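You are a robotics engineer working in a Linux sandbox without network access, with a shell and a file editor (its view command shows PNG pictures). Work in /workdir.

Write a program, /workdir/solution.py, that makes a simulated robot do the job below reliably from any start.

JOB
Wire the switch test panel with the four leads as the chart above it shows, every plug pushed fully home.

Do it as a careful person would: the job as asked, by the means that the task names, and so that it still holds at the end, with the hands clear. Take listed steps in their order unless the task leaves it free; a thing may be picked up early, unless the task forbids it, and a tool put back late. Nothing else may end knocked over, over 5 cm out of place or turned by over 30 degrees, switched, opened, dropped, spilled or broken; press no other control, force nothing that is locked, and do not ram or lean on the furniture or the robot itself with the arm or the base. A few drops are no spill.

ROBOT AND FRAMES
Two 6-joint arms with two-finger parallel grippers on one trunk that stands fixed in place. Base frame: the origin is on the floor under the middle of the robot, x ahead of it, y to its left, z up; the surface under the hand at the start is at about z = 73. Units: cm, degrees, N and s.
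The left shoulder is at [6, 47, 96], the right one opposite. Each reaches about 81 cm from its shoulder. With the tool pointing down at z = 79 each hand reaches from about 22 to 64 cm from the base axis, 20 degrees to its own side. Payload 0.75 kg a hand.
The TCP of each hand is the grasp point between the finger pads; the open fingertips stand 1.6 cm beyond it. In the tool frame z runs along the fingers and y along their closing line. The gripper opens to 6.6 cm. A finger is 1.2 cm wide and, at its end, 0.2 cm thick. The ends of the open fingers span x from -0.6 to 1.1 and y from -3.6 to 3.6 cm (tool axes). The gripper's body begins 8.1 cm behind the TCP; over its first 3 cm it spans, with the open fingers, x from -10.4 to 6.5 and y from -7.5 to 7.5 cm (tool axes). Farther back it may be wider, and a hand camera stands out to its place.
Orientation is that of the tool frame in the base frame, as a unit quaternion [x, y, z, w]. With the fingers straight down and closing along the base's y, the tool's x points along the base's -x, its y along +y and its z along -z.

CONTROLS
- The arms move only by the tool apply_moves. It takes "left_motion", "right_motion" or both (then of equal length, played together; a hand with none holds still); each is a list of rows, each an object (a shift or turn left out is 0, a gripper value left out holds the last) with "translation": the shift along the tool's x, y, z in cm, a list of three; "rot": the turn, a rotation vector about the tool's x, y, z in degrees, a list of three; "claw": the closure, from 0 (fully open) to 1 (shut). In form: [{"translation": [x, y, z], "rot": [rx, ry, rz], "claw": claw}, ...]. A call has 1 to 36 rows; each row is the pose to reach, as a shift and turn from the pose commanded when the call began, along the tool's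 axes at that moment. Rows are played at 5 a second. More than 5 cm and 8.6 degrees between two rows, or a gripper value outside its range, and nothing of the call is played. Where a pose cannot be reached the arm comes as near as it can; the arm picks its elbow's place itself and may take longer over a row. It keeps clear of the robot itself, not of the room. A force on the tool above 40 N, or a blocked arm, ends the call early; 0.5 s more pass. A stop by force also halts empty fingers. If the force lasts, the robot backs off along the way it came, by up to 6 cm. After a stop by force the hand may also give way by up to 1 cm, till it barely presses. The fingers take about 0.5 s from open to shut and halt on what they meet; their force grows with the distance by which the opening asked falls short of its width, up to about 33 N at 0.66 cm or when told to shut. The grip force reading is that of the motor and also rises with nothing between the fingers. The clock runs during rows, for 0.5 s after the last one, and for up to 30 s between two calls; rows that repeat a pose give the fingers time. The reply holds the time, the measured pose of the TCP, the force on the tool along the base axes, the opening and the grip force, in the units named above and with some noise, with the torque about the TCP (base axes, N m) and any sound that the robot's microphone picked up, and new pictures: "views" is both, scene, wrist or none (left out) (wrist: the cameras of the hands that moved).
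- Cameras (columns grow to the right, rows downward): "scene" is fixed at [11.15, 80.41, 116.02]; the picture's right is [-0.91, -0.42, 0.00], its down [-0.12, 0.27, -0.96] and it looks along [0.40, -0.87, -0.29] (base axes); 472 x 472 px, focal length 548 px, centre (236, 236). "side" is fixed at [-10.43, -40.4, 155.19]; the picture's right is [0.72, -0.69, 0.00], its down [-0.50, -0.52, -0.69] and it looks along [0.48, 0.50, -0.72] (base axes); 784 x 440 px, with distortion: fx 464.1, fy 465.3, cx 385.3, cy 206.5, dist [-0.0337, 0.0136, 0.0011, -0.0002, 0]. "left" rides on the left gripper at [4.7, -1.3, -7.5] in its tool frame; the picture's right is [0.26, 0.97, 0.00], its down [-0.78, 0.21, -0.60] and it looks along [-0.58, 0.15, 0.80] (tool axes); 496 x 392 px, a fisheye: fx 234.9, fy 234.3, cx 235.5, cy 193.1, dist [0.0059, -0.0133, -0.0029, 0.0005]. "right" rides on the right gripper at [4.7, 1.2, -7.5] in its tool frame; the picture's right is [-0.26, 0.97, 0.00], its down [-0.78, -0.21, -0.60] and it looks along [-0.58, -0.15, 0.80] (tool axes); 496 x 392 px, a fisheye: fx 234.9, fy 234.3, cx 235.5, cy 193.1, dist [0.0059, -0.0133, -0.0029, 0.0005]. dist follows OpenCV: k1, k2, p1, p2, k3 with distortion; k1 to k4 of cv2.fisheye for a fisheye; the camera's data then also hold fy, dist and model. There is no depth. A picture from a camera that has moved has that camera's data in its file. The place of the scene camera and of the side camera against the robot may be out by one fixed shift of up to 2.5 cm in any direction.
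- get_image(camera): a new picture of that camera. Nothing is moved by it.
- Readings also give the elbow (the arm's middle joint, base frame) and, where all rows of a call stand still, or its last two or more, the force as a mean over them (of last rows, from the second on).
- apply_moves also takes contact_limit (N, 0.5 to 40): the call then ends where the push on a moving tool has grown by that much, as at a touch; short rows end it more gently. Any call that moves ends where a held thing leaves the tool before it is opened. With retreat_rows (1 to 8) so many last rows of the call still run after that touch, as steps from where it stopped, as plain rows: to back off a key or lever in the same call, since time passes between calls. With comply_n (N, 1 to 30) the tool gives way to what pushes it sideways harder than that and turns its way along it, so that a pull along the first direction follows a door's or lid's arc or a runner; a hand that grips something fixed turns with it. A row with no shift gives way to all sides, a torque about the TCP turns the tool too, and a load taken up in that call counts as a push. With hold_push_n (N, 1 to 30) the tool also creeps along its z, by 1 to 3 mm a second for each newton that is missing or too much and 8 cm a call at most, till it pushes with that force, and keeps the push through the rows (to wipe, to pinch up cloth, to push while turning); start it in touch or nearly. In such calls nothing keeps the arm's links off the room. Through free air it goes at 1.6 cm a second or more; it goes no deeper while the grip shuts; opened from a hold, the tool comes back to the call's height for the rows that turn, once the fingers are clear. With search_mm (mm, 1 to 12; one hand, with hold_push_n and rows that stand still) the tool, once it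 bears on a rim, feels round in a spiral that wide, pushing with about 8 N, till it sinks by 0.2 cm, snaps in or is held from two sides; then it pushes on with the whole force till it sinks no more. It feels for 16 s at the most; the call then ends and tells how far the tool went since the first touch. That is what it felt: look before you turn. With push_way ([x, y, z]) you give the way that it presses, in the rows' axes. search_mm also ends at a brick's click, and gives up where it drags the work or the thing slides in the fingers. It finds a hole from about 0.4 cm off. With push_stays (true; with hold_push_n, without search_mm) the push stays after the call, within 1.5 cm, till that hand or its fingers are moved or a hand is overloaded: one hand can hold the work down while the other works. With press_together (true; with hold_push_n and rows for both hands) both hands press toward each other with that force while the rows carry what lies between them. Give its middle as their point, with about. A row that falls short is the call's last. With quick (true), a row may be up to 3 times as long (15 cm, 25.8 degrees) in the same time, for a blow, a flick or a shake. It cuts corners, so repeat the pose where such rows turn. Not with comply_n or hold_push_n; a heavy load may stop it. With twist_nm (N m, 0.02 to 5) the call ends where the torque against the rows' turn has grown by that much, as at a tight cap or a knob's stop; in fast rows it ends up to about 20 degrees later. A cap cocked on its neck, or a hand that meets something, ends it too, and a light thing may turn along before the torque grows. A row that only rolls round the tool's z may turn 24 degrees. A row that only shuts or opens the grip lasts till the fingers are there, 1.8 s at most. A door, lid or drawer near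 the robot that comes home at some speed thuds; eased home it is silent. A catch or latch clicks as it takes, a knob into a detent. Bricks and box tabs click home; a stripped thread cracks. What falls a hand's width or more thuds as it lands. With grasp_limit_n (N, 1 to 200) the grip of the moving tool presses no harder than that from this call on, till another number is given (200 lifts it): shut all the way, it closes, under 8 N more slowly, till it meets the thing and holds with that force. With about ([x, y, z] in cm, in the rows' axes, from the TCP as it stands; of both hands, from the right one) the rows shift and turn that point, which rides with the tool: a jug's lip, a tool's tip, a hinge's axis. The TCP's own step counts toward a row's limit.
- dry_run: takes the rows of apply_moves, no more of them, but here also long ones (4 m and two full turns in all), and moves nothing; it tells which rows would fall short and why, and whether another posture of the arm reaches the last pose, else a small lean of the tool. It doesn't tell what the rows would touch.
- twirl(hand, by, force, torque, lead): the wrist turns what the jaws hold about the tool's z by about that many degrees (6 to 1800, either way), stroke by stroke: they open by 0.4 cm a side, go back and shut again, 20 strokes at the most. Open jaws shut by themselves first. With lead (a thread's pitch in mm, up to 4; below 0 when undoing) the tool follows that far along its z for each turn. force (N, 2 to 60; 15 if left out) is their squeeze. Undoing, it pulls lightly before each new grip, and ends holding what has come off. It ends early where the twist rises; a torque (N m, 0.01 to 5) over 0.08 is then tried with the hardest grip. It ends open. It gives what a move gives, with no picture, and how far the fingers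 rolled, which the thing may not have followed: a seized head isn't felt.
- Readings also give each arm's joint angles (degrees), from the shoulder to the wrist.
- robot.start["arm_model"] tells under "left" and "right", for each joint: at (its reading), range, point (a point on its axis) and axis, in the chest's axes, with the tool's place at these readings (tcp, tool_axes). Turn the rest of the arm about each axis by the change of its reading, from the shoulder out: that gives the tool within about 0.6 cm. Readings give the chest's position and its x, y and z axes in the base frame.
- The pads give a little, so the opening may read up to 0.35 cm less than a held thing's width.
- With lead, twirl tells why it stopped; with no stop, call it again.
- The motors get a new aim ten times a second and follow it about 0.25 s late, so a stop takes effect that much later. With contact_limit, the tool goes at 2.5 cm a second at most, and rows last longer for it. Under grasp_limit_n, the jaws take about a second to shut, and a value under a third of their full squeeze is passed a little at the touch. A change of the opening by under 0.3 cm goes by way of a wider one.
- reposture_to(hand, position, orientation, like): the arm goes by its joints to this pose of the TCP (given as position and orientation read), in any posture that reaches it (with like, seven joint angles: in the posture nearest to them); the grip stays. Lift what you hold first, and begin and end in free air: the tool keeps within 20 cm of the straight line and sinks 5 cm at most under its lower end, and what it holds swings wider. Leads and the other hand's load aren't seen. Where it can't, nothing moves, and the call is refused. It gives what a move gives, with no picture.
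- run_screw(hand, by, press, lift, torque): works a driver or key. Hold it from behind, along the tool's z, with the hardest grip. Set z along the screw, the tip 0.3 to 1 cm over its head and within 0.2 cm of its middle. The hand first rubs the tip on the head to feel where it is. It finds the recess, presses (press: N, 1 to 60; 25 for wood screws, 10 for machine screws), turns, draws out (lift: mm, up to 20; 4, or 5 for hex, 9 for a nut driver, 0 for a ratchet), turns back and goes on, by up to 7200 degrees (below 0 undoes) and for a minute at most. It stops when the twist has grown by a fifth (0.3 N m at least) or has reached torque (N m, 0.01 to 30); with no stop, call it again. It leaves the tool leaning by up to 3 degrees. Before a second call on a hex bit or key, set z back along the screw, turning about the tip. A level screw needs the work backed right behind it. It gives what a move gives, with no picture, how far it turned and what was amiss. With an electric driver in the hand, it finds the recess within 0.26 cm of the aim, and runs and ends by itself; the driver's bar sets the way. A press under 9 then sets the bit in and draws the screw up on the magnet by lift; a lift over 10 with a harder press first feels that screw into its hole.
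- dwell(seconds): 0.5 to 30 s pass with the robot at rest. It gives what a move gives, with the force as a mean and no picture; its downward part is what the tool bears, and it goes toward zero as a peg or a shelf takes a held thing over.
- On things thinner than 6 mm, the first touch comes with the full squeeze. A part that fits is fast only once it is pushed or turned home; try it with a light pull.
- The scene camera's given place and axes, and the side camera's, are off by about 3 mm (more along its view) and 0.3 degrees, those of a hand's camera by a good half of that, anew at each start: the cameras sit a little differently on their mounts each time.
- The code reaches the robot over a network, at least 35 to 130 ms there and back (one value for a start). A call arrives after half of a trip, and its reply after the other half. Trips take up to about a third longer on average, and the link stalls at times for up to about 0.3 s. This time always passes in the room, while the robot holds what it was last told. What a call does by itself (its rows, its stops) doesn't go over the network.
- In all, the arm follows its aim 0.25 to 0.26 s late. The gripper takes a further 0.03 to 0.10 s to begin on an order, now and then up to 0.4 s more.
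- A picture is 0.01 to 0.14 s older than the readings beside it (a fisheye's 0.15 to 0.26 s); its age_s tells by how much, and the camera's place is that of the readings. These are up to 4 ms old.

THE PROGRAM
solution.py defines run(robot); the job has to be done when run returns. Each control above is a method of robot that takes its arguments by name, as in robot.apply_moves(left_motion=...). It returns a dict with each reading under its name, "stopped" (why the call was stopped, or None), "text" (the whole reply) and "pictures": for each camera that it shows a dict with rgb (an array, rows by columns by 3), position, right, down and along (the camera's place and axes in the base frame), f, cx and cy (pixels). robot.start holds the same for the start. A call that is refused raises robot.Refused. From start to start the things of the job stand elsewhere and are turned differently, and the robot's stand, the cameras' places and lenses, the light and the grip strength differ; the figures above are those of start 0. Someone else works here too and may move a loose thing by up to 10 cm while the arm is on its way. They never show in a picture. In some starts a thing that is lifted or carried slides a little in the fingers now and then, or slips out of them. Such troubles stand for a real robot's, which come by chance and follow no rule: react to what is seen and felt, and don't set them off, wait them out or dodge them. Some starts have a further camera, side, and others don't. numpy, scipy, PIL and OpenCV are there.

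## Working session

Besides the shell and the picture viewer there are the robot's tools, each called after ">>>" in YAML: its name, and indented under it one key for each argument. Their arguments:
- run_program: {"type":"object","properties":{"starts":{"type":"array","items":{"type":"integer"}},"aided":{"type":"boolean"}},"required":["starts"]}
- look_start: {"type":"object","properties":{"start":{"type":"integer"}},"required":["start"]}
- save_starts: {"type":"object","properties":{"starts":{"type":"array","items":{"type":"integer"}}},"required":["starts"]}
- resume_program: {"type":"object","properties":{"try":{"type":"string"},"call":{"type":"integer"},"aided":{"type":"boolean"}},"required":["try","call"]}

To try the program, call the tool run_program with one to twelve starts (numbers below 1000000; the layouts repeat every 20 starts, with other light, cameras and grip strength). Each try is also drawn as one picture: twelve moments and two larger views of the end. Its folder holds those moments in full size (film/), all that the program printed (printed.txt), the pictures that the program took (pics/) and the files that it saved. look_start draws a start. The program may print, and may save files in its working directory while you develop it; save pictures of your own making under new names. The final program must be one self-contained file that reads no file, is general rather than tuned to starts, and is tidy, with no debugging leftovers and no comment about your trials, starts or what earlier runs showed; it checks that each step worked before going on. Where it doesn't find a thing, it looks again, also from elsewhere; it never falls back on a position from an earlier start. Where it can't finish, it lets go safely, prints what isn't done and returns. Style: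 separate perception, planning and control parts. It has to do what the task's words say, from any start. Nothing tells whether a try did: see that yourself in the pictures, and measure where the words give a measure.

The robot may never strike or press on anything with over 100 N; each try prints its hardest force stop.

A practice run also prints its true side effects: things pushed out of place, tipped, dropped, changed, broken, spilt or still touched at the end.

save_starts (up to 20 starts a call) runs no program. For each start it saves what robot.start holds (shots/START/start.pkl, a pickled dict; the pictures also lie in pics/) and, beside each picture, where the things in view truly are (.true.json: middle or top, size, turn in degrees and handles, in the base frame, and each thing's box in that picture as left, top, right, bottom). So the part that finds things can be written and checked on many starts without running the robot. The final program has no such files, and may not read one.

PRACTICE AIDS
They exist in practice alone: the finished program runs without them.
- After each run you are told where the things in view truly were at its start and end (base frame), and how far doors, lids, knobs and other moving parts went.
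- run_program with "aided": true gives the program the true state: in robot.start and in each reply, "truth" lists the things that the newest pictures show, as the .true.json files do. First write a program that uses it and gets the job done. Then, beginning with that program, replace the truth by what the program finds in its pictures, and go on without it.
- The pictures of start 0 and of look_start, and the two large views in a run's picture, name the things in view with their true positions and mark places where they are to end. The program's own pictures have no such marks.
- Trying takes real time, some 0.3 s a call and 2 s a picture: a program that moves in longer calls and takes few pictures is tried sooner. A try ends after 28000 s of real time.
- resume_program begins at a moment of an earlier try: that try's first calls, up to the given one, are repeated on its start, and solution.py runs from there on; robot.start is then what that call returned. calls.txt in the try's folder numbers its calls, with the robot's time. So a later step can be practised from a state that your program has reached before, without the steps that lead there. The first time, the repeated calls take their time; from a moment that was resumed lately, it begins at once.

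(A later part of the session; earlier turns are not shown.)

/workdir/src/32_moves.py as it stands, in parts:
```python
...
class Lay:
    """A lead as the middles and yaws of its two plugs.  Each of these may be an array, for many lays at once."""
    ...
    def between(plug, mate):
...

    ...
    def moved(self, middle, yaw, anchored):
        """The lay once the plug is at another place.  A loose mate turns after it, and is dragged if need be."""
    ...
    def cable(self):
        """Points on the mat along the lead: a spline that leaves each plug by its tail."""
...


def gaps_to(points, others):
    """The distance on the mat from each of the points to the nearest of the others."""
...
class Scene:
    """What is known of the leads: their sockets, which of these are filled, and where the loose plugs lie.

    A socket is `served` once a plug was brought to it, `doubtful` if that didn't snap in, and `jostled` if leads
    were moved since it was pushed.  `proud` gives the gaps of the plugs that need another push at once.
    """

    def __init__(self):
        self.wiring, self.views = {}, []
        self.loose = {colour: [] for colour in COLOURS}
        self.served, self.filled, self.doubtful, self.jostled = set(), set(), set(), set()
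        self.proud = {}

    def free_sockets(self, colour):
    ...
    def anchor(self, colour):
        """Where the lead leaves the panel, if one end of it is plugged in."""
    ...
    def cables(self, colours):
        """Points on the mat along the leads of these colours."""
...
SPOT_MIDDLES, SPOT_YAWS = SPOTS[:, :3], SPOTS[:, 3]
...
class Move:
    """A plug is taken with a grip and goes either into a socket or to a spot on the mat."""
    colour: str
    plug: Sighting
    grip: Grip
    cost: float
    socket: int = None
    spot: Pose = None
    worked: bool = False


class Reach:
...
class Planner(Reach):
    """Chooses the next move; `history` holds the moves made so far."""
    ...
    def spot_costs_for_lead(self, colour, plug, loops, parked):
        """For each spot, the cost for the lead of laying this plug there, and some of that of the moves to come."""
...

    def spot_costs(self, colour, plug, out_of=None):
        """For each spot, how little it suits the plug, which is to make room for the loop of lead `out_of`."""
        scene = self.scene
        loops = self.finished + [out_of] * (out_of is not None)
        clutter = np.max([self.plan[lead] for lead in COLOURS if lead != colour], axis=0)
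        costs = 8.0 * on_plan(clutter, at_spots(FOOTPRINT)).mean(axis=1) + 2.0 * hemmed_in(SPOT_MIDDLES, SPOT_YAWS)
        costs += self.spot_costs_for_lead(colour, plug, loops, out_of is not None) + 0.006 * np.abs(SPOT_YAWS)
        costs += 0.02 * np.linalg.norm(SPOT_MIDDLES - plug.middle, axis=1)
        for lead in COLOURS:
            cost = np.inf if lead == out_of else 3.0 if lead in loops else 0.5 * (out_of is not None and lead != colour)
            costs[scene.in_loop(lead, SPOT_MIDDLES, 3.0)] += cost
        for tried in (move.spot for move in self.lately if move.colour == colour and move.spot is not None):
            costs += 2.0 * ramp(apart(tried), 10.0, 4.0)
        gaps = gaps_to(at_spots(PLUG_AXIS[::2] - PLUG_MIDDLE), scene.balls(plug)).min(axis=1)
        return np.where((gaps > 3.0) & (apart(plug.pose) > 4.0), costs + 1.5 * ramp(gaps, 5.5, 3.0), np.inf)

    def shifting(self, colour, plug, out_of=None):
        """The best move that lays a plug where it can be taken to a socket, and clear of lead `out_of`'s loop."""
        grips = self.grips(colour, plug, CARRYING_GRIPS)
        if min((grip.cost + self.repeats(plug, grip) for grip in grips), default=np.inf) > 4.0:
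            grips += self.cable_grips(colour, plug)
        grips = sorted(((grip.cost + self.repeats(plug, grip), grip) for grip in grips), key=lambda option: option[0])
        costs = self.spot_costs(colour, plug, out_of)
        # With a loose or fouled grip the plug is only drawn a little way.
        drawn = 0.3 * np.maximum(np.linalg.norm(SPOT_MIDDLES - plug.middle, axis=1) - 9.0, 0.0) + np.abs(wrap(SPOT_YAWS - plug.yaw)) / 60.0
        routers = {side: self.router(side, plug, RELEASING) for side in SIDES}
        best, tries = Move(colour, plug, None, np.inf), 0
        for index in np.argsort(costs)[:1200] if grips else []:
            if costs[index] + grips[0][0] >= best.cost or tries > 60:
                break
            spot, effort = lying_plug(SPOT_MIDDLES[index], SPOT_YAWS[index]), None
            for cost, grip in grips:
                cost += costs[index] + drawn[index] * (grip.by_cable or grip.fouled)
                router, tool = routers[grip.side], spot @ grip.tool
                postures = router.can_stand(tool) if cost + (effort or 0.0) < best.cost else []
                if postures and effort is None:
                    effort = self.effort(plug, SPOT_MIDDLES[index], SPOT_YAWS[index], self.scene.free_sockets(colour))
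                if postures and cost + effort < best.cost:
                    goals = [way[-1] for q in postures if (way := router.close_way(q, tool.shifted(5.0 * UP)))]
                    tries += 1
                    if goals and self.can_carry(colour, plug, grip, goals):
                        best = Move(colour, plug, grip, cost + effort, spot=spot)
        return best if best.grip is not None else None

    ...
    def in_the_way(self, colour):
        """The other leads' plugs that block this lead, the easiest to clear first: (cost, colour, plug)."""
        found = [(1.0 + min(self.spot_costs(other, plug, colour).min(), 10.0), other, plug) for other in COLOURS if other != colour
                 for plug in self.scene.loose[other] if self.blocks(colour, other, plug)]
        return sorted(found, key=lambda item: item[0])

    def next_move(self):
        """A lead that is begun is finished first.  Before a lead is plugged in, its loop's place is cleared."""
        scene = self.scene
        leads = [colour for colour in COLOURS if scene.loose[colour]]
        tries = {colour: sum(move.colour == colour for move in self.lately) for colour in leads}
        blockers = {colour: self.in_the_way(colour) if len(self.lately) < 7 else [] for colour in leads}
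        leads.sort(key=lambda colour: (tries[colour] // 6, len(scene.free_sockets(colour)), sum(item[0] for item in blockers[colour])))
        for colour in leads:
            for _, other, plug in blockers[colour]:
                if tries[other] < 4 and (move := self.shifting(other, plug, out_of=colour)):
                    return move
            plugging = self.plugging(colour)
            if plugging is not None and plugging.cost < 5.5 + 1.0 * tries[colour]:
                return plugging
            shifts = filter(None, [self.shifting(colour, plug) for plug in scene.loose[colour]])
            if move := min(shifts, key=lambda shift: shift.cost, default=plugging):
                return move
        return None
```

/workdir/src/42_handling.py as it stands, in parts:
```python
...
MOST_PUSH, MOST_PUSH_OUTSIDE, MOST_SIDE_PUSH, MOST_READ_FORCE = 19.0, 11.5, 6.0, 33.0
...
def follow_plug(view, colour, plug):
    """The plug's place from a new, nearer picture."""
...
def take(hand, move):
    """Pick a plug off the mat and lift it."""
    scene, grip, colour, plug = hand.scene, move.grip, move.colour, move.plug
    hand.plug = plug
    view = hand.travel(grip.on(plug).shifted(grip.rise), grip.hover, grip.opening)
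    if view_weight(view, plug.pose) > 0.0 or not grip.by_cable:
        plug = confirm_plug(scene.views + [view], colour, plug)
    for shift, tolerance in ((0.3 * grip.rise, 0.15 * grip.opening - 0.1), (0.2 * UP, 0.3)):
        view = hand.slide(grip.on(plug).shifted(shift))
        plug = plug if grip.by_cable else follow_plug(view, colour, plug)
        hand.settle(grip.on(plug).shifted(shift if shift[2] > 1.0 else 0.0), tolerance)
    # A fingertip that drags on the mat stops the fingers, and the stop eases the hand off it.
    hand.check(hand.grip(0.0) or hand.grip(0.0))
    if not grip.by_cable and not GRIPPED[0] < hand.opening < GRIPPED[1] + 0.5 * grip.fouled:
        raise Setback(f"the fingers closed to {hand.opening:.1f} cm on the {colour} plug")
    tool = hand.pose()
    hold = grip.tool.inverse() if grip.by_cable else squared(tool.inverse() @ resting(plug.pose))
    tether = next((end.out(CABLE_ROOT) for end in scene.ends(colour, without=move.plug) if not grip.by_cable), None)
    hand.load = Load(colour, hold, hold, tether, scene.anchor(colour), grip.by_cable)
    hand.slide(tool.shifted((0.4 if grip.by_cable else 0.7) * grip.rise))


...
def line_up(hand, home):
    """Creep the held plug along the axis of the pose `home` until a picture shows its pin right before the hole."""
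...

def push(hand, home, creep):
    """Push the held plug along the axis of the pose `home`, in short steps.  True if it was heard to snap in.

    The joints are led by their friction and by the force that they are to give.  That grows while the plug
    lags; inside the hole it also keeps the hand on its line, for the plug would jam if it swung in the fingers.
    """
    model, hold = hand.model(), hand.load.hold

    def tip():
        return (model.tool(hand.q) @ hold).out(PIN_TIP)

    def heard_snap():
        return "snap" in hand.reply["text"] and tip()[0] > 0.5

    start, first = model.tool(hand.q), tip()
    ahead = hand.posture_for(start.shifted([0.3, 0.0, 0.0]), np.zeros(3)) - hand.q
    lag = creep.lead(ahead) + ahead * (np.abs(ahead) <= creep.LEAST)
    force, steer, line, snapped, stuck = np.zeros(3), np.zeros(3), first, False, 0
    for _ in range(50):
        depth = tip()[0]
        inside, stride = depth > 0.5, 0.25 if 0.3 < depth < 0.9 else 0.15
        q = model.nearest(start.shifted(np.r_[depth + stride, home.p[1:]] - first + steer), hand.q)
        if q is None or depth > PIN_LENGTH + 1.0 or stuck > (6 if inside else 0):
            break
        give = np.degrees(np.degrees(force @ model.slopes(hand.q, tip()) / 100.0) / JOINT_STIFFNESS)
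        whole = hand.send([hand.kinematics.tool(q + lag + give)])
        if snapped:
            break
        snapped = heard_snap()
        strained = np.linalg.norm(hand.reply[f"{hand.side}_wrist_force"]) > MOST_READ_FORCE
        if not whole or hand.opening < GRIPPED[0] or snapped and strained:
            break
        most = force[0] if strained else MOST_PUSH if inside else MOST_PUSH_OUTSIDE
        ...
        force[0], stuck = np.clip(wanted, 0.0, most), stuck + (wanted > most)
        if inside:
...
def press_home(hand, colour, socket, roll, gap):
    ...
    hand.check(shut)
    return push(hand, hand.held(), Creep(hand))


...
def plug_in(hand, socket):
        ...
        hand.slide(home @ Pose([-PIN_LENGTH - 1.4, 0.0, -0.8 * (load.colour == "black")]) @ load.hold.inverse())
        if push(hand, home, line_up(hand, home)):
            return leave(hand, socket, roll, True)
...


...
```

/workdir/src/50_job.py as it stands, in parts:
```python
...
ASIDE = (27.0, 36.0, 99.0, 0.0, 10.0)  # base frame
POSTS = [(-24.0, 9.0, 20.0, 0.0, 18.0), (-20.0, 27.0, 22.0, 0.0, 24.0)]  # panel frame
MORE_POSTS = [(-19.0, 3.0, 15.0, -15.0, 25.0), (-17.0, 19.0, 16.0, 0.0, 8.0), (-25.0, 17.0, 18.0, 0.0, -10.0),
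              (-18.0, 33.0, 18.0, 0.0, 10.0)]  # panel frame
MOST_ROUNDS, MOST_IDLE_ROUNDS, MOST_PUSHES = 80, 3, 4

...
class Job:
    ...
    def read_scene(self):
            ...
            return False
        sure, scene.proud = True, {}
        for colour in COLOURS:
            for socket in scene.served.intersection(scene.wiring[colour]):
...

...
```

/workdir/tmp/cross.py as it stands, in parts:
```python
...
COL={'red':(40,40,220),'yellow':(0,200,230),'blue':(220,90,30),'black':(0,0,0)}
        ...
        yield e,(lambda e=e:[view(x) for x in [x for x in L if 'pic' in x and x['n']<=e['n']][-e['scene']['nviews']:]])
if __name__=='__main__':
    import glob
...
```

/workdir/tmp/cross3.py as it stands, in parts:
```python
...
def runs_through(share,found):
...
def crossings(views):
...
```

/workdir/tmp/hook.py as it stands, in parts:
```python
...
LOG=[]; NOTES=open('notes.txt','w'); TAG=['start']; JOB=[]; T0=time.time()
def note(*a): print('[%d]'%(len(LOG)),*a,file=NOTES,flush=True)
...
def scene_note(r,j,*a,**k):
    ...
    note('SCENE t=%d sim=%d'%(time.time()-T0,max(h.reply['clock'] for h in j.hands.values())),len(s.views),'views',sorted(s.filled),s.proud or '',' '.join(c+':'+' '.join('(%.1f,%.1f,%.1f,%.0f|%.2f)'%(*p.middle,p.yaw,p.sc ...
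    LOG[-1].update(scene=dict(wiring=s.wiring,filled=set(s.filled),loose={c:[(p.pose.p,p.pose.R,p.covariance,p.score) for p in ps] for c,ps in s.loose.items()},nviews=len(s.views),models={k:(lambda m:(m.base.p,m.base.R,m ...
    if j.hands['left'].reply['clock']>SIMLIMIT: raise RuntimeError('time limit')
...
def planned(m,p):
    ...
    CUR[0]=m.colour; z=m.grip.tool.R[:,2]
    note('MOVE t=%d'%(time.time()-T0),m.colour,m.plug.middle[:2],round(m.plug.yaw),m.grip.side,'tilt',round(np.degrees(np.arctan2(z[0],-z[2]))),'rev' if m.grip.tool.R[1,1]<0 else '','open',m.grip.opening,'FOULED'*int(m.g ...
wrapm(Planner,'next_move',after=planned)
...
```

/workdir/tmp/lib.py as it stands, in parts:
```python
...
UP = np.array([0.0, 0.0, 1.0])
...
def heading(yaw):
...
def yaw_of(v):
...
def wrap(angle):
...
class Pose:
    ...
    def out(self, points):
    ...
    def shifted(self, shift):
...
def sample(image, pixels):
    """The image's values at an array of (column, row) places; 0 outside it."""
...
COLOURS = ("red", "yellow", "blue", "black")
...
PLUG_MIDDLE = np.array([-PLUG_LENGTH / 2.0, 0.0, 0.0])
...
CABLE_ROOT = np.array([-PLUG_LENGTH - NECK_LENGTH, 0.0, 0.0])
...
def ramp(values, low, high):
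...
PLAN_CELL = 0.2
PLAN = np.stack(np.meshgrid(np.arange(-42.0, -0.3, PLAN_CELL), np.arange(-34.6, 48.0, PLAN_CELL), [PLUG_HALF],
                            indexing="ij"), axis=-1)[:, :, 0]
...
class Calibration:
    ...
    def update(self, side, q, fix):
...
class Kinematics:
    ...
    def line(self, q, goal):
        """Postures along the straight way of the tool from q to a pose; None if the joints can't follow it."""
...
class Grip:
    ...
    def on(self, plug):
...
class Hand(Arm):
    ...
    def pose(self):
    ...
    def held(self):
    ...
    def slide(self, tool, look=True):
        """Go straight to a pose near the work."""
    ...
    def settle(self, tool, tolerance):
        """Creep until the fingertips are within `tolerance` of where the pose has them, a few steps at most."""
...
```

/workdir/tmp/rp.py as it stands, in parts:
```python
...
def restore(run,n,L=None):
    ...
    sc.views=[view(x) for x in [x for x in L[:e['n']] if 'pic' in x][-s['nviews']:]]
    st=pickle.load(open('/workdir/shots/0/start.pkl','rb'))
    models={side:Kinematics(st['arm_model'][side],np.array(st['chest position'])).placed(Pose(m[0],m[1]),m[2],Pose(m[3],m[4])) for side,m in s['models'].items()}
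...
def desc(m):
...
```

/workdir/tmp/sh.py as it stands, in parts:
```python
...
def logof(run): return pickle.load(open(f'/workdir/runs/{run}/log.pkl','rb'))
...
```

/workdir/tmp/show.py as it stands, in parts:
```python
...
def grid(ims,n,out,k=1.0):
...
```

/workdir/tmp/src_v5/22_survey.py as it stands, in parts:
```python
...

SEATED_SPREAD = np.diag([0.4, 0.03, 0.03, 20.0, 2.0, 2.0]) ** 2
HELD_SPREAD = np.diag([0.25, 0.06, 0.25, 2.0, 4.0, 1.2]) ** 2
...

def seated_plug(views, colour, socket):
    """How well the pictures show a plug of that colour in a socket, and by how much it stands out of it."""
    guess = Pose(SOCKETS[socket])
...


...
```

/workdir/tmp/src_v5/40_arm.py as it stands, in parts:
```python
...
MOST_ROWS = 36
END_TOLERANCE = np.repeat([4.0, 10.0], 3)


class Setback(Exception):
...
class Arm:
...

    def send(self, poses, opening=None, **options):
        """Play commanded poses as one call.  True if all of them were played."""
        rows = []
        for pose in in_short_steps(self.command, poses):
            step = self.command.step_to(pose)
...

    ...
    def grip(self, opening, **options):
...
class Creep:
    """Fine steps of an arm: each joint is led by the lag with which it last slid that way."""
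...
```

```bash
cd /workdir && cp -r src tmp/src_v6 && python3 - <<'EOF'
import re
def sub(path, old, new):
    s=open(path).read(); assert s.count(old)==1,(path,old,s.count(old)); open(path,'w').write(s.replace(old,new))

# 1. silent easing off
sub('src/40_arm.py','''END_TOLERANCE = np.repeat([4.0, 10.0], 3)
''','''END_TOLERANCE = np.repeat([4.0, 10.0], 3)
NEAR_FORCE_STOP = 38.0
''')
sub('src/40_arm.py','''    def send(self, poses, opening=None, **options):
        """Play commanded poses as one call.  True if all of them were played."""
        rows = []
''','''    def force(self):
        return np.linalg.norm(self.reply[f"{self.side}_wrist_force"])

    def send(self, poses, opening=None, **options):
        """Play commanded poses as one call.  True if all of them were played.

        Near its force stop the robot may ease off between calls, which shifts its command.  A stop at the
        lightest touch then brings that back to a known place, the tool's own.
        """
        if self.force() > NEAR_FORCE_STOP:
            self.play([self.tool], contact_limit=0.5)
        return self.play(poses, opening, **options)

    def play(self, poses, opening=None, **options):
        rows = []
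''')
# 2. patience
sub('src/42_handling.py','''def push(hand, home, creep):
''','''def push(hand, home, creep, patience):
''')
sub('src/42_handling.py','''    lags; inside the hole it also keeps the hand on its line, for the plug would jam if it swung in the fingers.
''','''    lags; inside the hole it also keeps the hand on its line, for the plug would jam if it swung in the fingers.
    There the full force is kept up for `patience` more steps.
''')
sub('src/42_handling.py','stuck > (6 if inside else 0)','stuck > patience * inside')
sub('src/42_handling.py','''np.linalg.norm(hand.reply[f"{hand.side}_wrist_force"]) > MOST_READ_FORCE''','''hand.force() > MOST_READ_FORCE''')
sub('src/42_handling.py','return push(hand, hand.held(), Creep(hand))','return push(hand, hand.held(), Creep(hand), 3)')
sub('src/42_handling.py','if push(hand, home, line_up(hand, home)):','if push(hand, home, line_up(hand, home), 6):')
# 3. last look
sub('src/42_handling.py','''    for shift, tolerance in ((0.3 * grip.rise, 0.15 * grip.opening - 0.1), (0.2 * UP, 0.3)):
        view = hand.slide(grip.on(plug).shifted(shift))
        plug = plug if grip.by_cable else follow_plug(view, colour, plug)
        hand.settle(grip.on(plug).shifted(shift if shift[2] > 1.0 else 0.0), tolerance)
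''','''    view = hand.slide(grip.on(plug).shifted(0.3 * grip.rise))
    plug = plug if grip.by_cable else follow_plug(view, colour, plug)
    hand.settle(grip.on(plug).shifted(0.3 * grip.rise), 0.15 * grip.opening - 0.1)
    view = hand.slide(grip.on(plug).shifted(0.2 * UP))
    # From so low down a cable may hide the plug.
    with contextlib.suppress(Setback):
        plug = plug if grip.by_cable else follow_plug(view, colour, plug)
    hand.settle(grip.on(plug), 0.3)
''')
# 4. crossings
sub('src/22_survey.py','''SEATED_SPREAD =''','''# The cables' red, green and blue against the mat's.
TINTS = {"red": (1.72, 0.48, 0.4), "yellow": (2.0, 1.33, 0.36), "blue": (0.6, 0.76, 1.13), "black": (0.52, 0.42, 0.4)}
# A small square of the mat round a crossing, and the cells of a circle on it.
PATCH = np.stack(np.meshgrid(*[np.linspace(-2.6, 2.6, 53)] * 2, [0.0], indexing="ij"), axis=-1)[:, :, 0]
RIM_ANGLES = np.arange(0.0, 360.0, 5.0)
RIM = tuple(np.round(26 + 24 * heading(RIM_ANGLES)[:, :2]).astype(int).T)

SEATED_SPREAD =''')
sub('src/22_survey.py','''def seated_plug(views, colour, socket):
''','''def runs_through(share, found):
    """Whether a cable, `share` of each cell of a patch, crosses that unbroken; None unless it comes in and goes out."""
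    values = share[RIM] * (cv2.dilate(found, np.ones((3, 3), np.uint8))[RIM] > 0.5)
    first = np.argmax(values)
    second = np.argmax(values * (np.abs(wrap(RIM_ANGLES - RIM_ANGLES[first])) > 80.0))
    if values[second] < 0.35 or second == first:
        return None
    labels = ndimage.label(share > 0.4 * values[second], np.ones((3, 3)))[0][RIM]
    return labels[first] == labels[second]


def find_crossings(view):
    """Where a picture shows one lead lying on another: (upper colour, lower colour, point)."""
    near = (np.linalg.norm(PLAN - view.pose.p, axis=-1) < min(34.0, 1.8 * view.pose.p[2])) & (PLAN[..., 0] < -3.0)
    pixels = view.pixels(PLAN)
    plan = {colour: cv2.dilate(sample(image * view.clear, pixels) * near, np.ones((5, 5), np.uint8))
            for colour, image in view.maps.items()}
    found = []
    for pair in itertools.combinations(COLOURS, 2):
        both = cv2.GaussianBlur(np.minimum(plan[pair[0]], plan[pair[1]]), (0, 0), 2.0)
        for point in PLAN[(both == ndimage.maximum_filter(both, 13)) & (both > 0.3)]:
            pixels = view.pixels(point + PATCH)
            if sample(view.clear, pixels).min() > 0.99:
                patch = sample(view.image, pixels)
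                shares = (patch / np.median(patch, axis=(0, 1)) - 1.0) @ np.linalg.pinv(np.array([TINTS[c] for c in pair]) - 1.0)
                whole = [runs_through(shares[..., k], sample(view.maps[colour], pixels)) for k, colour in enumerate(pair)]
                if None not in whole and whole[0] != whole[1]:
                    found.append((*(pair if whole[0] else pair[::-1]), point))
    return found


def seated_plug(views, colour, socket):
''')
EOF
./build.sh tmp/hook.py && cd tmp && cat > firsts2.py <<'EOF'
import sys,glob
from sh import *
from cross import COL
def comp(vs,x0=0):
    pts=PLAN[x0:,:400]+[0,0,-0.2]
    tot=0;W=1e-9
    for v in vs:
        px=v.pixels(pts); w=sample(v.clear,px)/np.linalg.norm(pts-v.pose.p,axis=-1)**12*1e15
        tot=tot+w[...,None]*sample(v.image,px); W=W+w
    return (tot/W[...,None]).clip(0,255).astype(np.uint8)[::-1,::-1,::-1].copy()
def pix(p,S): return (int((399-(p[1]-PLAN[0,0,1])/PLAN_CELL)*S),int((PLAN.shape[0]-1-(p[0]-PLAN[0,0,0])/PLAN_CELL)*S))
def picture(L,e,S,text):
    vs=[view(x) for x in [x for x in L if 'pic' in x and x['n']<=e['n']][-e['scene']['nviews']:]]
    im=cv2.resize(comp(vs,10),None,fx=S,fy=S,interpolation=cv2.INTER_CUBIC)
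    for v in vs:
        for t,u,p in find_crossings(v): cv2.circle(im,pix(p,S),int(9*S),COL[t],1)
    cv2.putText(im,text,(5,im.shape[0]-6),0,.55,(255,255,255),1)
    return im
if __name__=='__main__':
    ims=[]
    for name in sys.argv[1].split(','):
        name,*ab=name.split(':')
        L=logof(name); es=[e for e in L if 'scene' in e]
        for e in ([e for e in es if int(ab[0])<=e['n']<=int(ab[1])] if ab else es[:1]):
            ims.append(picture(L,e,float(sys.argv[3]),'%s L%d #%d'%(name,int(name.split('start')[1])%20,e['n'])))
    grid(ims,int(sys.argv[2]),'z.png',1.0)
EOF
python3 firsts2.py 017_start42,017_start47,017_start49,016_start50,017_start71,017_start52,017_start53,018_start55,018_start69 3 1.55
```

```text
(no output)
```

View /workdir/tmp/z.png

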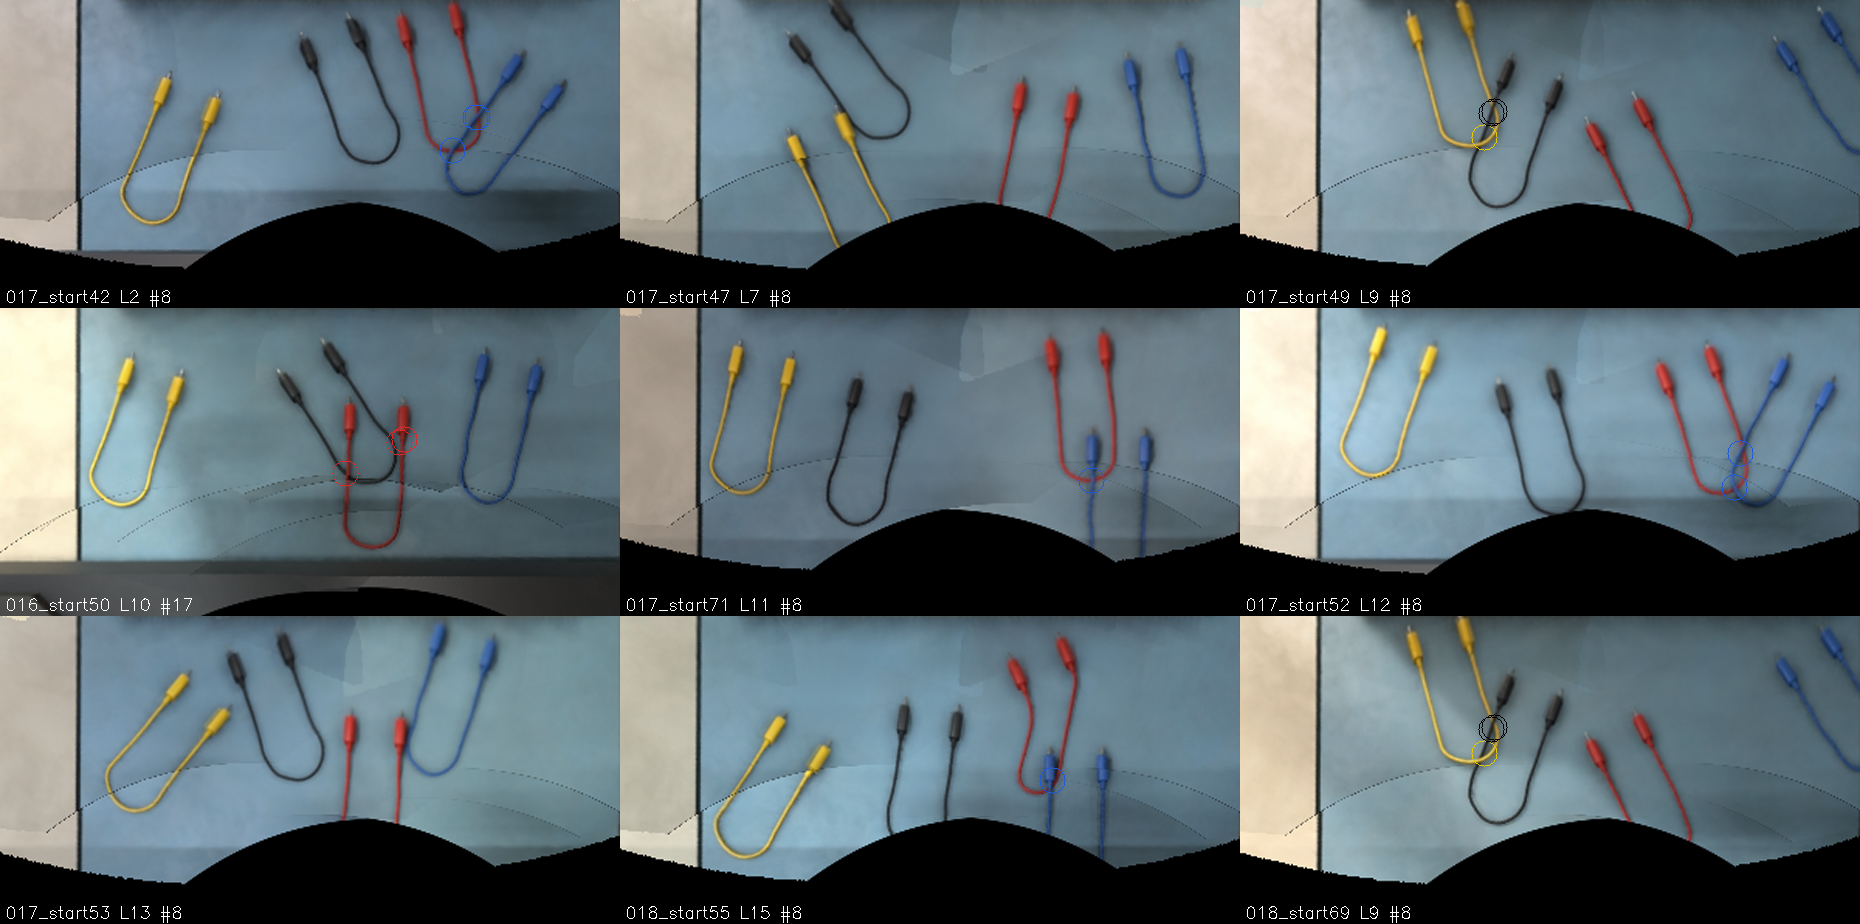

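```bash
cd /workdir/tmp && time python3 cross3.py 016,017,018 2>&1 | cut -c1-190
```

```text
== 017_start40
== 018_start60
283 Y/B(-12,1)x2 | blue [-8.5 4.07] 40 -> 3 UNDER (fin)
== 016_start61
23 Y/K(-21,20)x1 | black [-11.15 8.28] -8 -> ( ([-19., 8.]), 0) UNDER 
== 017_start42
40 B/R(-20,-13)x1(-16,-16)x2 | red [ -3. -13.61] 13 -> ( ([-13., -10.]), -40) UNDER 
== 017_start63
== 018_start64
== 018_start45
== 018_start66
155 K/B(-23,-13)x1 | blue [-12.08 -28.74] -44 -> ( ([ -8.5, -18. ]), 20) UNDER 
173 K/B(-21,-14)x1 | blue [ -9.88 -10.22] 20 -> 3 UNDER 
363 R/Y(-16,20)x2(-9,15)x1 | yellow [-14.92 5.24] -72 -> 4 UNDER (fin)
== 017_start47
347 R/K(-18,-12)x1(-20,-11)x1 K/Y(-16,1)x2 K/B(-16,-2)x2(-15,-5)x1 | black [-21.41 -8.52] 164 -> ( ([-20.5, -4. ]), 120) UNDER 
458 K/Y(-15,1)x1 K/B(-14,-6)x2 Y/K(-14,7)x1 | black [-2.24 12.94] 36 -> ( ([-17.5, 10. ]), 60) WOVEN (fin)
529 K/Y(-20,-2)x1(-18,3)x1(-20,0)x1 Y/K(-19,-3)x1 | yellow [-11.49 11.67] 57 -> 2 WOVEN 
== 018_start67
== 016_start48
273 B/Y(-13,-0)x1 | yellow [-8.33 -3.65] -39 -> 4 UNDER (fin)
== 017_start49
49 Y/K(-18,13)x1 K/Y(-15,13)x3 | black [-12.66 4.66] -23 -> ( ([-17.5, -16. ]), -60) WOVEN 
65 Y/K(-16,8)x1 K/R(-23,-3)x1(-20,-9)x1 K/B(-19,-13)x1 | black [-17.64 -15.37] -69 -> ( ([-25., -24.]), -60) UNDER 
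80 Y/K(-18,0)x2 K/Y(-13,3)x1 K/B(-26,-15)x1(-26,-18)x2 R/K(-19,-0)x1 | black [-24.86 -23.35] -83 -> ( ([-17.5, -20. ]), -40) WOVEN 
96 K/R(-25,-12)x1 R/K(-19,-0)x2 Y/K(-19,0)x2 K/Y(-13,3)x1 K/B(-23,-13)x1 | black [-17.88 -19.84] -49 -> 6 WOVEN 
155 K/R(-17,-7)x2 K/Y(-19,-6)x1(-13,-9)x1 Y/K(-17,-13)x2 R/K(-17,-8)x1 | black [-23.53 -5.56] 173 -> 7 WOVEN 
198 Y/R(-17,-8)x2 R/K(-17,-8)x1 | red [-17.87 -0.9 ] 25 -> ( ([-26.5, 16. ]), 80) UNDER 
214 Y/R(-17,-6)x2 | red [-14.9 -6.28] -9 -> 0 UNDER 
513 Y/B(-13,-1)x1 | blue [-12.69 -0.81] 52 -> ( ([-20.5, 2. ]), -140) UNDER (fin)
560 Y/B(-16,-0)x1 | blue [-20.69 4.75] 165 -> ( ([-20.5, -2. ]), -120) UNDER (fin)
591 B/Y(-15,0)x1 Y/B(-14,-2)x1 | blue [-20.66 0.97] -169 -> ( ([-19., -2.]), -120) WOVEN (fin)
609 B/Y(-15,1)x2 Y/B(-15,-1)x1 | blue [-20.6 1.56] -172 -> ( ([-16., 12.]), 60) WOVEN (fin)
625 Y/B(-16,1)x2 B/Y(-14,4)x2 | blue [-14.69 12.1 ] 106 -> ( ([-16., 12.]), 60) WOVEN (fin)
641 Y/B(-16,1)x2 | blue [-15.88 11.85] 91 -> 3 UNDER (fin)
== 018_start69
39 Y/K(-20,15)x2 K/Y(-15,13)x2 | black [-12.65 4.73] -21 -> ( ([-17.5, -16. ]), -60) WOVEN 
54 K/R(-23,-3)x2(-20,-9)x2 Y/K(-16,8)x1 K/Y(-10,11)x1 K/B(-18,-13)x1 | black [-17.61 -15.47] -69 -> ( ([-23.5, -26. ]), -60) WOVEN 
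69 K/R(-22,-4)x1 Y/K(-18,-1)x2 K/B(-25,-15)x1(-24,-20)x1 | black [-23.54 -25.69] -83 -> 7 UNDER 
120 R/K(-16,-8)x2(-13,-7)x1 K/B(-15,-13)x5 Y/K(-13,-6)x2 K/Y(-11,-2)x4 K/R(-13,-7)x1 | black [-9.73 0.99] 68 -> ( ([-22., -10.]), 100) WOVEN 
136 K/Y(-20,-9)x1 Y/K(-19,-6)x2 R/K(-20,-6)x1(-16,-8)x1 | black [-20.85 -8.36] 126 -> 6 WOVEN 
147 K/R(-22,-6)x1(-21,-10)x1 Y/K(-21,-21)x1 K/Y(-21,-10)x2 | black [-20.98 -7.59] 100 -> ( ([-19., -18.]), 80) WOVEN 
174 Y/B(-25,-22)x2(-22,-15)x2(-19,-25)x2(-15,-14)x8(-12,-13)x1 K/B(-21,-25)x2 | blue [ -9.77 -13.23] 12 -> ( ([-26.5, -18. ]), 60) UNDER 
223 Y/R(-26,-15)x1(-22,-8)x2 | red [-15.05 -7.79] 34 -> ( ([-26.5, -8. ]), -60) UNDER 
576 Y/B(-13,-1)x2 | blue [-9.5 1.15] 22 -> 3 UNDER (fin)
584 Y/B(-14,-1)x2 | blue [-9.5 1.15] 22 -> 3 UNDER (fin)
== 016_start50
== 017_start71
139 B/R(-23,-16)x1 | red [ -6.71 -10.52] 7 -> ( ([-26.5, 16. ]), 80) UNDER 
155 B/R(-21,-5)x3 | red [-10.57 -12.39] -43 -> 0 UNDER 
== 017_start52
== 017_start53
313 K/R(-17,20)x1 | red [-8.48 13.17] -65 -> 1 UNDER 
== 018_start73
305 K/R(-15,21)x1 | red [-11.05 13.82] -99 -> 1 UNDER 
340 R/K(-14,20)x1 | black [-22.74 6.71] -100 -> ( ([-20.5, -16. ]), -40) UNDER (fin)
371 R/K(-14,18)x1 K/R(-12,15)x1 Y/K(-11,8)x1 | black [-14.05 18.98] 110 -> ( ([-23.5, -2. ]), 20) WOVEN (fin)
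385 R/K(-9,16)x1 | black [-10.38 31. ] 99 -> ( ([-14.5, -12. ]), -40) UNDER (fin)
== 018_start54
== 018_start55
8 B/R(-22,-11)x1 | red [ -5.33 -12.27] 22 -> ( ([-26.5, -14. ]), -100) UNDER 
55 R/K(-20,-4)x1 | black [-15.66 2.59] 60 -> 6 UNDER 
133 B/R(-22,-8)x1 R/B(-19,-9)x1 | red [-8.46 -4.03] 4 -> ( ([-23.5, 12. ]), 40) WOVEN 
319 B/R(-20,10)x2 | red [-17.13 3.36] -49 -> ( ([-16., 12.]), -60) UNDER 
335 B/R(-16,19)x1 | red [-15.71 11.62] -65 -> 1 UNDER 
369 R/B(-12,17)x1 | blue [-21.12 7.5 ] -91 -> ( ([-19., -4.]), 0) UNDER (fin)
384 Y/B(-11,8)x1 | blue [-9.64 5.1 ] -71 -> ( ([-22., 4.]), 20) UNDER (fin)
399 Y/B(-14,8)x2 | blue [-20.91 1.94] -63 -> ( ([-23.5, -8. ]), -40) UNDER (fin)
414 Y/B(-11,8)x1 | blue [-21.07 13.56] -157 -> 5 UNDER (fin)
449 B/Y(-16,1)x4 Y/B(-10,7)x1 | blue [-16.35 0.37] 179 -> ( ([-20.5, 2. ]), -140) WOVEN (fin)
467 B/Y(-17,3)x3 Y/B(-14,6)x1 | yellow [-2.9 7.86] 2 -> ( ([-11.5, 10. ]), 40) WOVEN 
752 Y/B(-16,2)x4(-9,5)x2(-12,5)x1 | blue [-18.15 -3.23] -98 -> 3 UNDER 
== 016_start56
38 K/R(-19,3)x2 Y/K(-23,22)x1 K/B(-22,-14)x1 | black [-12.08 8.9 ] 51 -> 6 UNDER 
93 K/B(-20,-13)x1 | blue [-12.96 -27.12] -20 -> ( ([-11.5, -28. ]), 20) UNDER 
== 018_start57
143 R/K(-20,-4)x1 | black [-12.32 10.78] 43 -> ( ([-22., -14.]), 140) UNDER 
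== 018_start58
== 018_start59
47 K/R(-17,-14)x2 | red [-7.49 -9.57] 22 -> ( ([-22., -18.]), -20) UNDER 
real	3m22.718s
user	3m19.527s
sys	0m6.378s
```

```bash
cd /workdir/tmp && for r in ../runs/016* ../runs/017* ../runs/018*; do echo "$(basename $r) moves $(grep -c 'MOVE t' $r/notes.txt) setbacks $(grep -c SETBACK $r/notes.txt) again $(grep -c AGAIN $r/notes.txt) $(grep SCENE $r/notes.txt | tail -1 | cut -c1-40)"; done
```

```text
016_start48 moves 18 setbacks 1 again 0 [654] SCENE t=1979 sim=1207 4 views [0, 
016_start50 moves 17 setbacks 1 again 0 [613] SCENE t=1936 sim=1196 4 views [0, 
016_start56 moves 17 setbacks 1 again 0 [518] SCENE t=1617 sim=1017 4 views [0, 
016_start61 moves 16 setbacks 0 again 0 [431] SCENE t=1435 sim=945 4 views [0, 1
017_start40 moves 23 setbacks 0 again 0 [561] SCENE t=2023 sim=1271 4 views [0, 
017_start42 moves 19 setbacks 2 again 0 [558] SCENE t=1825 sim=1096 4 views [0, 
017_start47 moves 23 setbacks 1 again 1 [696] SCENE t=2414 sim=1442 4 views [0, 
017_start49 moves 30 setbacks 1 again 0 [677] SCENE t=2803 sim=1630 4 views [0, 
017_start52 moves 17 setbacks 1 again 0 [505] SCENE t=1773 sim=1077 4 views [0, 
017_start53 moves 20 setbacks 2 again 0 [499] SCENE t=1832 sim=1086 4 views [0, 
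017_start63 moves 20 setbacks 2 again 0 [531] SCENE t=1805 sim=1116 4 views [0, 
017_start71 moves 15 setbacks 0 again 0 [408] SCENE t=1439 sim=867 4 views [0, 1
018_start45 moves 17 setbacks 1 again 7 [602] SCENE t=2056 sim=1169 4 views [0, 
018_start54 moves 19 setbacks 0 again 8 [686] SCENE t=2250 sim=1339 4 views [0, 
018_start55 moves 26 setbacks 4 again 0 [829] SCENE t=3340 sim=1876 12 views [0,
018_start57 moves 16 setbacks 0 again 7 [596] SCENE t=2006 sim=1088 4 views [0, 
018_start58 moves 16 setbacks 0 again 7 [598] SCENE t=2100 sim=1140 4 views [0, 
018_start59 moves 19 setbacks 0 again 7 [650] SCENE t=2202 sim=1268 4 views [0, 
018_start60 moves 14 setbacks 0 again 7 [568] SCENE t=1798 sim=1003 4 views [0, 
018_start64 moves 17 setbacks 2 again 7 [825] SCENE t=2367 sim=1320 4 views [0, 
018_start66 moves 18 setbacks 1 again 7 [674] SCENE t=2290 sim=1285 4 views [0, 
018_start67 moves 20 setbacks 2 again 8 [857] SCENE t=2564 sim=1474 4 views [0, 
018_start69 moves 27 setbacks 5 again 7 [789] SCENE t=2824 sim=1641 4 views [0, 
018_start73 moves 20 setbacks 1 again 7 [680] SCENE t=2436 sim=1411 4 views [0, 
```

```bash
cd /workdir && cat > tmp/ed.py <<'EOF'
def sub(path, old, new):
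    path='/workdir/src/'+path if not path.startswith('/') else path
    s=open(path).read(); assert s.count(old)==1,(path,old,s.count(old)); open(path,'w').write(s.replace(old,new))
EOF
cd tmp && python3 - <<'EOF'
from ed import sub
sub('22_survey.py','''def seated_plug(views, colour, socket):
''','''def locate_crossings(views):
    """The crossings on whose upper lead most of the pictures agree."""
    found = [crossing for view in views for crossing in find_crossings(view)]

    def votes(pair, point):
        return sum(other[:2] == pair and np.linalg.norm(other[2] - point) < 1.5 for other in found)

    return [(upper, lower, point) for upper, lower, point in found if votes((upper, lower), point) > votes((lower, upper), point)]


def seated_plug(views, colour, socket):
''')
sub('32_moves.py','''    """What is known of the leads: their sockets, which of these are filled, and where the loose plugs lie.
''','''    """What is known of the leads: their sockets, which of these are filled, where the loose plugs lie, and the crossings.
''')
sub('32_moves.py','self.wiring, self.views = {}, []','self.wiring, self.views, self.crossings = {}, [], []')
sub('32_moves.py','''    spot: Pose = None
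    worked: bool = False
''','''    spot: Pose = None
    uncovers: bool = False
    worked: bool = False
''')
sub('32_moves.py','''    def spot_costs(self, colour, plug, out_of=None):
        """For each spot, how little it suits the plug, which is to make room for the loop of lead `out_of`."""
''','''    def spot_costs(self, colour, plug, parked=False, out_of=None):
        """For each spot, how little it suits the plug, which may be `parked` there to clear the loop of lead `out_of`."""
''')
sub('32_moves.py','self.spot_costs_for_lead(colour, plug, loops, out_of is not None)','self.spot_costs_for_lead(colour, plug, loops, parked)')
sub('32_moves.py','0.5 * (out_of is not None and lead != colour)','0.5 * (parked and lead != colour)')
sub('32_moves.py','''    def shifting(self, colour, plug, out_of=None):
        """The best move that lays a plug where it can be taken to a socket, and clear of lead `out_of`'s loop."""
''','''    def lifting_costs(self, colour, plug, lower):
        """For each spot, how badly it serves to take this plug's end of its lead off the lead `lower`.

        If the two are woven, the end is swung back across the other, about the place where it comes out from under it.
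        """
        scene = self.scene
        beneath = np.vstack([PLAN[self.plan[lower] > 0.35][:, :2], scene.cables([lower])])
        pins = [point for *pair, point in scene.crossings if pair == [lower, colour]]
        if not pins:
            lay = Lay.between(plug.pose, scene.ends(colour, without=plug)[0])
            end = lay.moved(SPOT_MIDDLES, SPOT_YAWS, scene.anchor(colour) is not None).cable()[:, :9]
            gaps = gaps_to(end, beneath).min(axis=1)
            return np.where(gaps > 1.3, 3.0 * ramp(gaps, 4.5, 1.3), np.inf)
        pin, shares = min(pins, key=lambda point: np.linalg.norm(point - plug.middle)), np.linspace(0.0, 1.0, 20)[:, None, None]
        across = gaps_to(plug.middle + shares * (SPOT_MIDDLES - plug.middle), beneath).min(axis=0) < 0.4
        clear = gaps_to(pin + shares[8:] * (SPOT_MIDDLES - pin), beneath).min(axis=0) > 1.0
        pull = np.linalg.norm(SPOT_MIDDLES - pin, axis=1) - np.linalg.norm(plug.middle - pin)
        return np.where(across & clear, np.abs(pull) + np.abs(wrap(SPOT_YAWS - yaw_of(SPOT_MIDDLES - pin))) / 15.0, np.inf)

    def shifting(self, colour, plug, costs):
        """The best move that lays a plug on one of the spots, which have those costs, from where it can go to a socket."""
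''')
sub('32_moves.py','''        costs = self.spot_costs(colour, plug, out_of)
        # With''','''        # With''')
sub('32_moves.py','min(self.spot_costs(other, plug, colour).min(), 10.0), other, plug) for other in COLOURS if other != colour\n                 for plug',
    'min(self.spot_costs(other, plug, True, colour).min(), 10.0), other, plug)\n                 for other in COLOURS if other != colour for plug')
s=open('/workdir/src/32_moves.py').read()
i=s.index('    def next_move(self):')
s=s[:i]+'''    def covers(self, colour):
        """The unfinished leads that lie on this one."""
        return {upper for upper, lower, _ in self.scene.crossings if lower == colour and upper not in self.finished}

    def uncovering(self, colour):
        """The move that lifts a loose end off this lead, or out of a weave with it; the end nearest to its crossing first."""
        scene, options = self.scene, []
        for upper, lower, point in scene.crossings:
            ends = scene.ends(upper)
            if len(ends) == 2 and any({upper, lower} == {colour, other} for other in self.covers(colour)):
                gaps = [np.linalg.norm(end.out(CABLE_ROOT) - point) for end in ends]
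                options += [(min(gaps), upper, lower, plug) for plug in scene.loose[upper] if plug.pose is ends[np.argmin(gaps)]]
        for _, upper, lower, plug in sorted(options, key=lambda option: option[0])[:3]:
            if move := self.shifting(upper, plug, self.spot_costs(upper, plug, True) + self.lifting_costs(upper, plug, lower)):
                move.uncovers = True
                return move
        return None

    def wanted_move(self):
        """A lead that is begun is finished first.  Before a lead is plugged in, its loop's place is cleared."""
        scene, lately = self.scene, [move for move in self.lately if not move.uncovers]
        leads = [colour for colour in COLOURS if scene.loose[colour]]
        tries = {colour: sum(move.colour == colour for move in lately) for colour in leads}
        blockers = {colour: self.in_the_way(colour) if len(lately) < 7 else [] for colour in leads}
        leads.sort(key=lambda colour: (tries[colour] // 6, len(scene.free_sockets(colour)),
                                       sum(item[0] for item in blockers[colour]) + 3.0 * len(self.covers(colour))))
        for colour in leads:
            for _, other, plug in blockers[colour]:
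                if tries[other] < 4 and (move := self.shifting(other, plug, self.spot_costs(other, plug, True, colour))):
                    return move
            plugging = self.plugging(colour)
            if plugging is not None and plugging.cost < 5.5 + 1.0 * tries[colour]:
                return plugging
            shifts = filter(None, [self.shifting(colour, plug, self.spot_costs(colour, plug)) for plug in scene.loose[colour]])
            if move := min(shifts, key=lambda shift: shift.cost, default=plugging):
                return move
        return None

    def next_move(self):
        """The wanted move, unless another lead has first to be lifted off the one that it takes."""
        move = self.wanted_move()
        if move is not None and sum(earlier.uncovers for earlier in self.lately) < 3:
            return self.uncovering(move.colour) or move
        return move


'''
open('/workdir/src/32_moves.py','w').write(s)
sub('50_job.py','''POSTS = [(-24.0, 9.0, 20.0, 0.0, 18.0), (-20.0, 27.0, 22.0, 0.0, 24.0)]  # panel frame
MORE_POSTS = [(-19.0, 3.0, 15.0, -15.0, 25.0), (-17.0, 19.0, 16.0, 0.0, 8.0), (-25.0, 17.0, 18.0, 0.0, -10.0),
              (-18.0, 33.0, 18.0, 0.0, 10.0)]  # panel frame
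''','''POSTS = [(-24.0, 9.0, 20.0, 0.0, 18.0), (-25.0, 17.0, 18.0, 0.0, -10.0), (-20.0, 27.0, 22.0, 0.0, 24.0)]  # panel frame
MORE_POSTS = [(-19.0, 3.0, 15.0, -15.0, 25.0), (-17.0, 19.0, 16.0, 0.0, 8.0), (-18.0, 33.0, 18.0, 0.0, 10.0)]  # panel frame
''')
sub('50_job.py','''        sure, scene.proud = True, {}
''','''        sure, scene.proud, scene.crossings = True, {}, locate_crossings(scene.views)
''')
sub('/workdir/tmp/rp.py','''    st=pickle.load''','''    sc.crossings=locate_crossings(sc.views)
    st=pickle.load''')
sub('/workdir/tmp/rp.py',"""'cost %.1f'%m.cost""","""'UNCOVER'*m.uncovers,'cost %.1f'%m.cost""")
sub('/workdir/tmp/hook.py',"""'cost %.1f'%m.cost""","""'UNCOVER'*m.uncovers,'cost %.1f'%m.cost""")
sub('/workdir/tmp/hook.py',"""    LOG[-1].update(scene=""","""    cr={}
    for t,u,p in s.crossings: cr.setdefault(t[::2]+'/'+u[::2],[]).append('(%.0f,%.0f)'%tuple(p[:2]))
    if cr: note('   CROSS',' '.join(k+''.join(v) for k,v in cr.items()))
    LOG[-1].update(scene=""")
EOF
cd .. && ./build.sh tmp/hook.py && cd tmp && cat > rp2.py <<'EOF'
from rp import *
from firsts2 import picture,pix,COL
ims=[]; S=1.55
for a in sys.argv[1:]:
    run,n=a.split(':'); L=logof(run); sc,models=restore(run,int(n),L); P=Planner(models,sc,[])
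    t=time.time(); w=P.wanted_move(); m=P.uncovering(w.colour); print(a,'wanted',desc(w),'\n      ->',desc(m),round(time.time()-t,1),flush=True)
    im=picture(L,[e for e in L[:int(n)] if 'scene' in e][-1],S,a)
    for mv in (m,):
        if mv is not None and mv.spot is not None:
            lay=Lay.between(mv.spot,sc.ends(mv.colour,without=mv.plug)[0])
            cv2.polylines(im,[np.array([pix(p,S) for p in lay.cable()[0]])],False,(255,255,255),1)
            cv2.line(im,pix(mv.spot.p,S),pix(mv.spot.out([-3.2,0,0]),S),(255,255,255),3)
            cv2.arrowedLine(im,pix(mv.plug.middle,S),pix(mv.spot.out(PLUG_MIDDLE),S),(0,255,0),1)
    ims.append(im)
grid(ims,3,'z.png',1.0)
EOF
python3 rp2.py 017_start42:40 018_start69:39 017_start49:49 017_start71:139 018_start55:8 018_start73:305 017_start53:313 016_start56:38 018_start59:47 018_start57:143 016_start61:23 018_start66:155
```

```text
017_start42:40 wanted red [ -3.   -13.61] 13 right tilt 46  open 3.2    cost 14.3 -> (array([-13., -10.]), -40) 
      -> blue [ -9.37 -20.72] -34 right tilt 40  open 3.2   UNCOVER cost 3.5 -> (array([-19., -20.]), 20) 5.8
018_start69:39 wanted black [-12.65   4.73] -21 left tilt 40  open 3.2    cost 7.2 -> (array([-17.5, -16. ]), -60) 
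      -> black [-10.02  11.01] -22 left tilt 40  open 3.2   UNCOVER cost 10.3 -> (array([-26.5,  14. ]), 80) 4.0
017_start49:49 wanted black [-12.66   4.66] -23 left tilt 40  open 3.2    cost 7.1 -> (array([-17.5, -16. ]), -60) 
      -> black [-9.92 10.9 ] -24 left tilt 40  open 3.2   UNCOVER cost 10.2 -> (array([-26.5,  14. ]), 80) 3.8
017_start71:139 wanted red [ -6.71 -10.52] 7 right tilt 40  open 3.2    cost 8.0 -> (array([-26.5,  16. ]), 80) 
      -> blue [-18.76 -15.63] 0 right tilt 40  open 3.2   UNCOVER cost 3.5 -> (array([-20.5,   0. ]), 20) 3.5
018_start55:8 wanted red [ -5.33 -12.27] 22 right tilt 40  open 3.2    cost 6.7 -> (array([-26.5, -14. ]), -100) 
      -> blue [-20.09 -10.11] 0 right tilt 40  open 3.2   UNCOVER cost 3.7 -> (array([-23.5,  -2. ]), 20) 3.4
018_start73:305 wanted red [-11.05  13.82] -99 left tilt 40  open 3.2    cost 1.9 -> 1 
      -> black [-19.33   6.34] -110 right tilt -40 rev open 3.2   UNCOVER cost 5.8 -> (array([-19., -24.]), -40) 3.5
017_start53:313 wanted red [-8.48 13.17] -65 left tilt 29  open 3.2  CABLE  cost 5.3 -> (array([-13.,  20.]), -60) 
      -> black [-19.14   5.72] -106 right tilt -20 rev open 3.2   UNCOVER cost 5.5 -> (array([-10., -16.]), -20) 3.8
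016_start56:38 wanted black [-12.08   8.9 ] 51 left tilt 40  open 3.2    cost 4.9 -> 6 
      -> yellow [-18.79  25.6 ] 32 left tilt -40 rev open 3.2   UNCOVER cost 7.7 -> (array([-11.5,  32. ]), 20) 2.7
018_start59:47 wanted red [-7.49 -9.57] 22 right tilt 40  open 3.2    cost 3.5 -> (array([-22., -18.]), -20) 
      -> black [-16.12 -13.73] -59 left tilt 40  open 3.2   UNCOVER cost 5.6 -> (array([-20.5, -10. ]), -100) 3.2
018_start57:143 wanted black [-12.32  10.78] 43 right tilt 40  open 3.2    cost 12.9 -> (array([-22., -14.]), 140) 
      -> red [-18.12  -3.58] -3 right tilt 18  open 3.2   UNCOVER cost 3.1 -> (array([-20.5,  10. ]), 20) 5.4
016_start61:23 wanted black [-11.15   8.28] -8 left tilt 40  open 3.2    cost 2.5 -> (array([-19.,   8.]), 0) 
      -> yellow [-17.06  23.8 ] 43 left tilt -20 rev open 3.2  CABLE UNCOVER cost 7.1 -> (array([-14.5,  30. ]), 0) 3.9
018_start66:155 wanted black [-15.81   7.45] 48 right tilt 40  open 3.2    cost 3.1 -> 6 
      -> none 0.9
```

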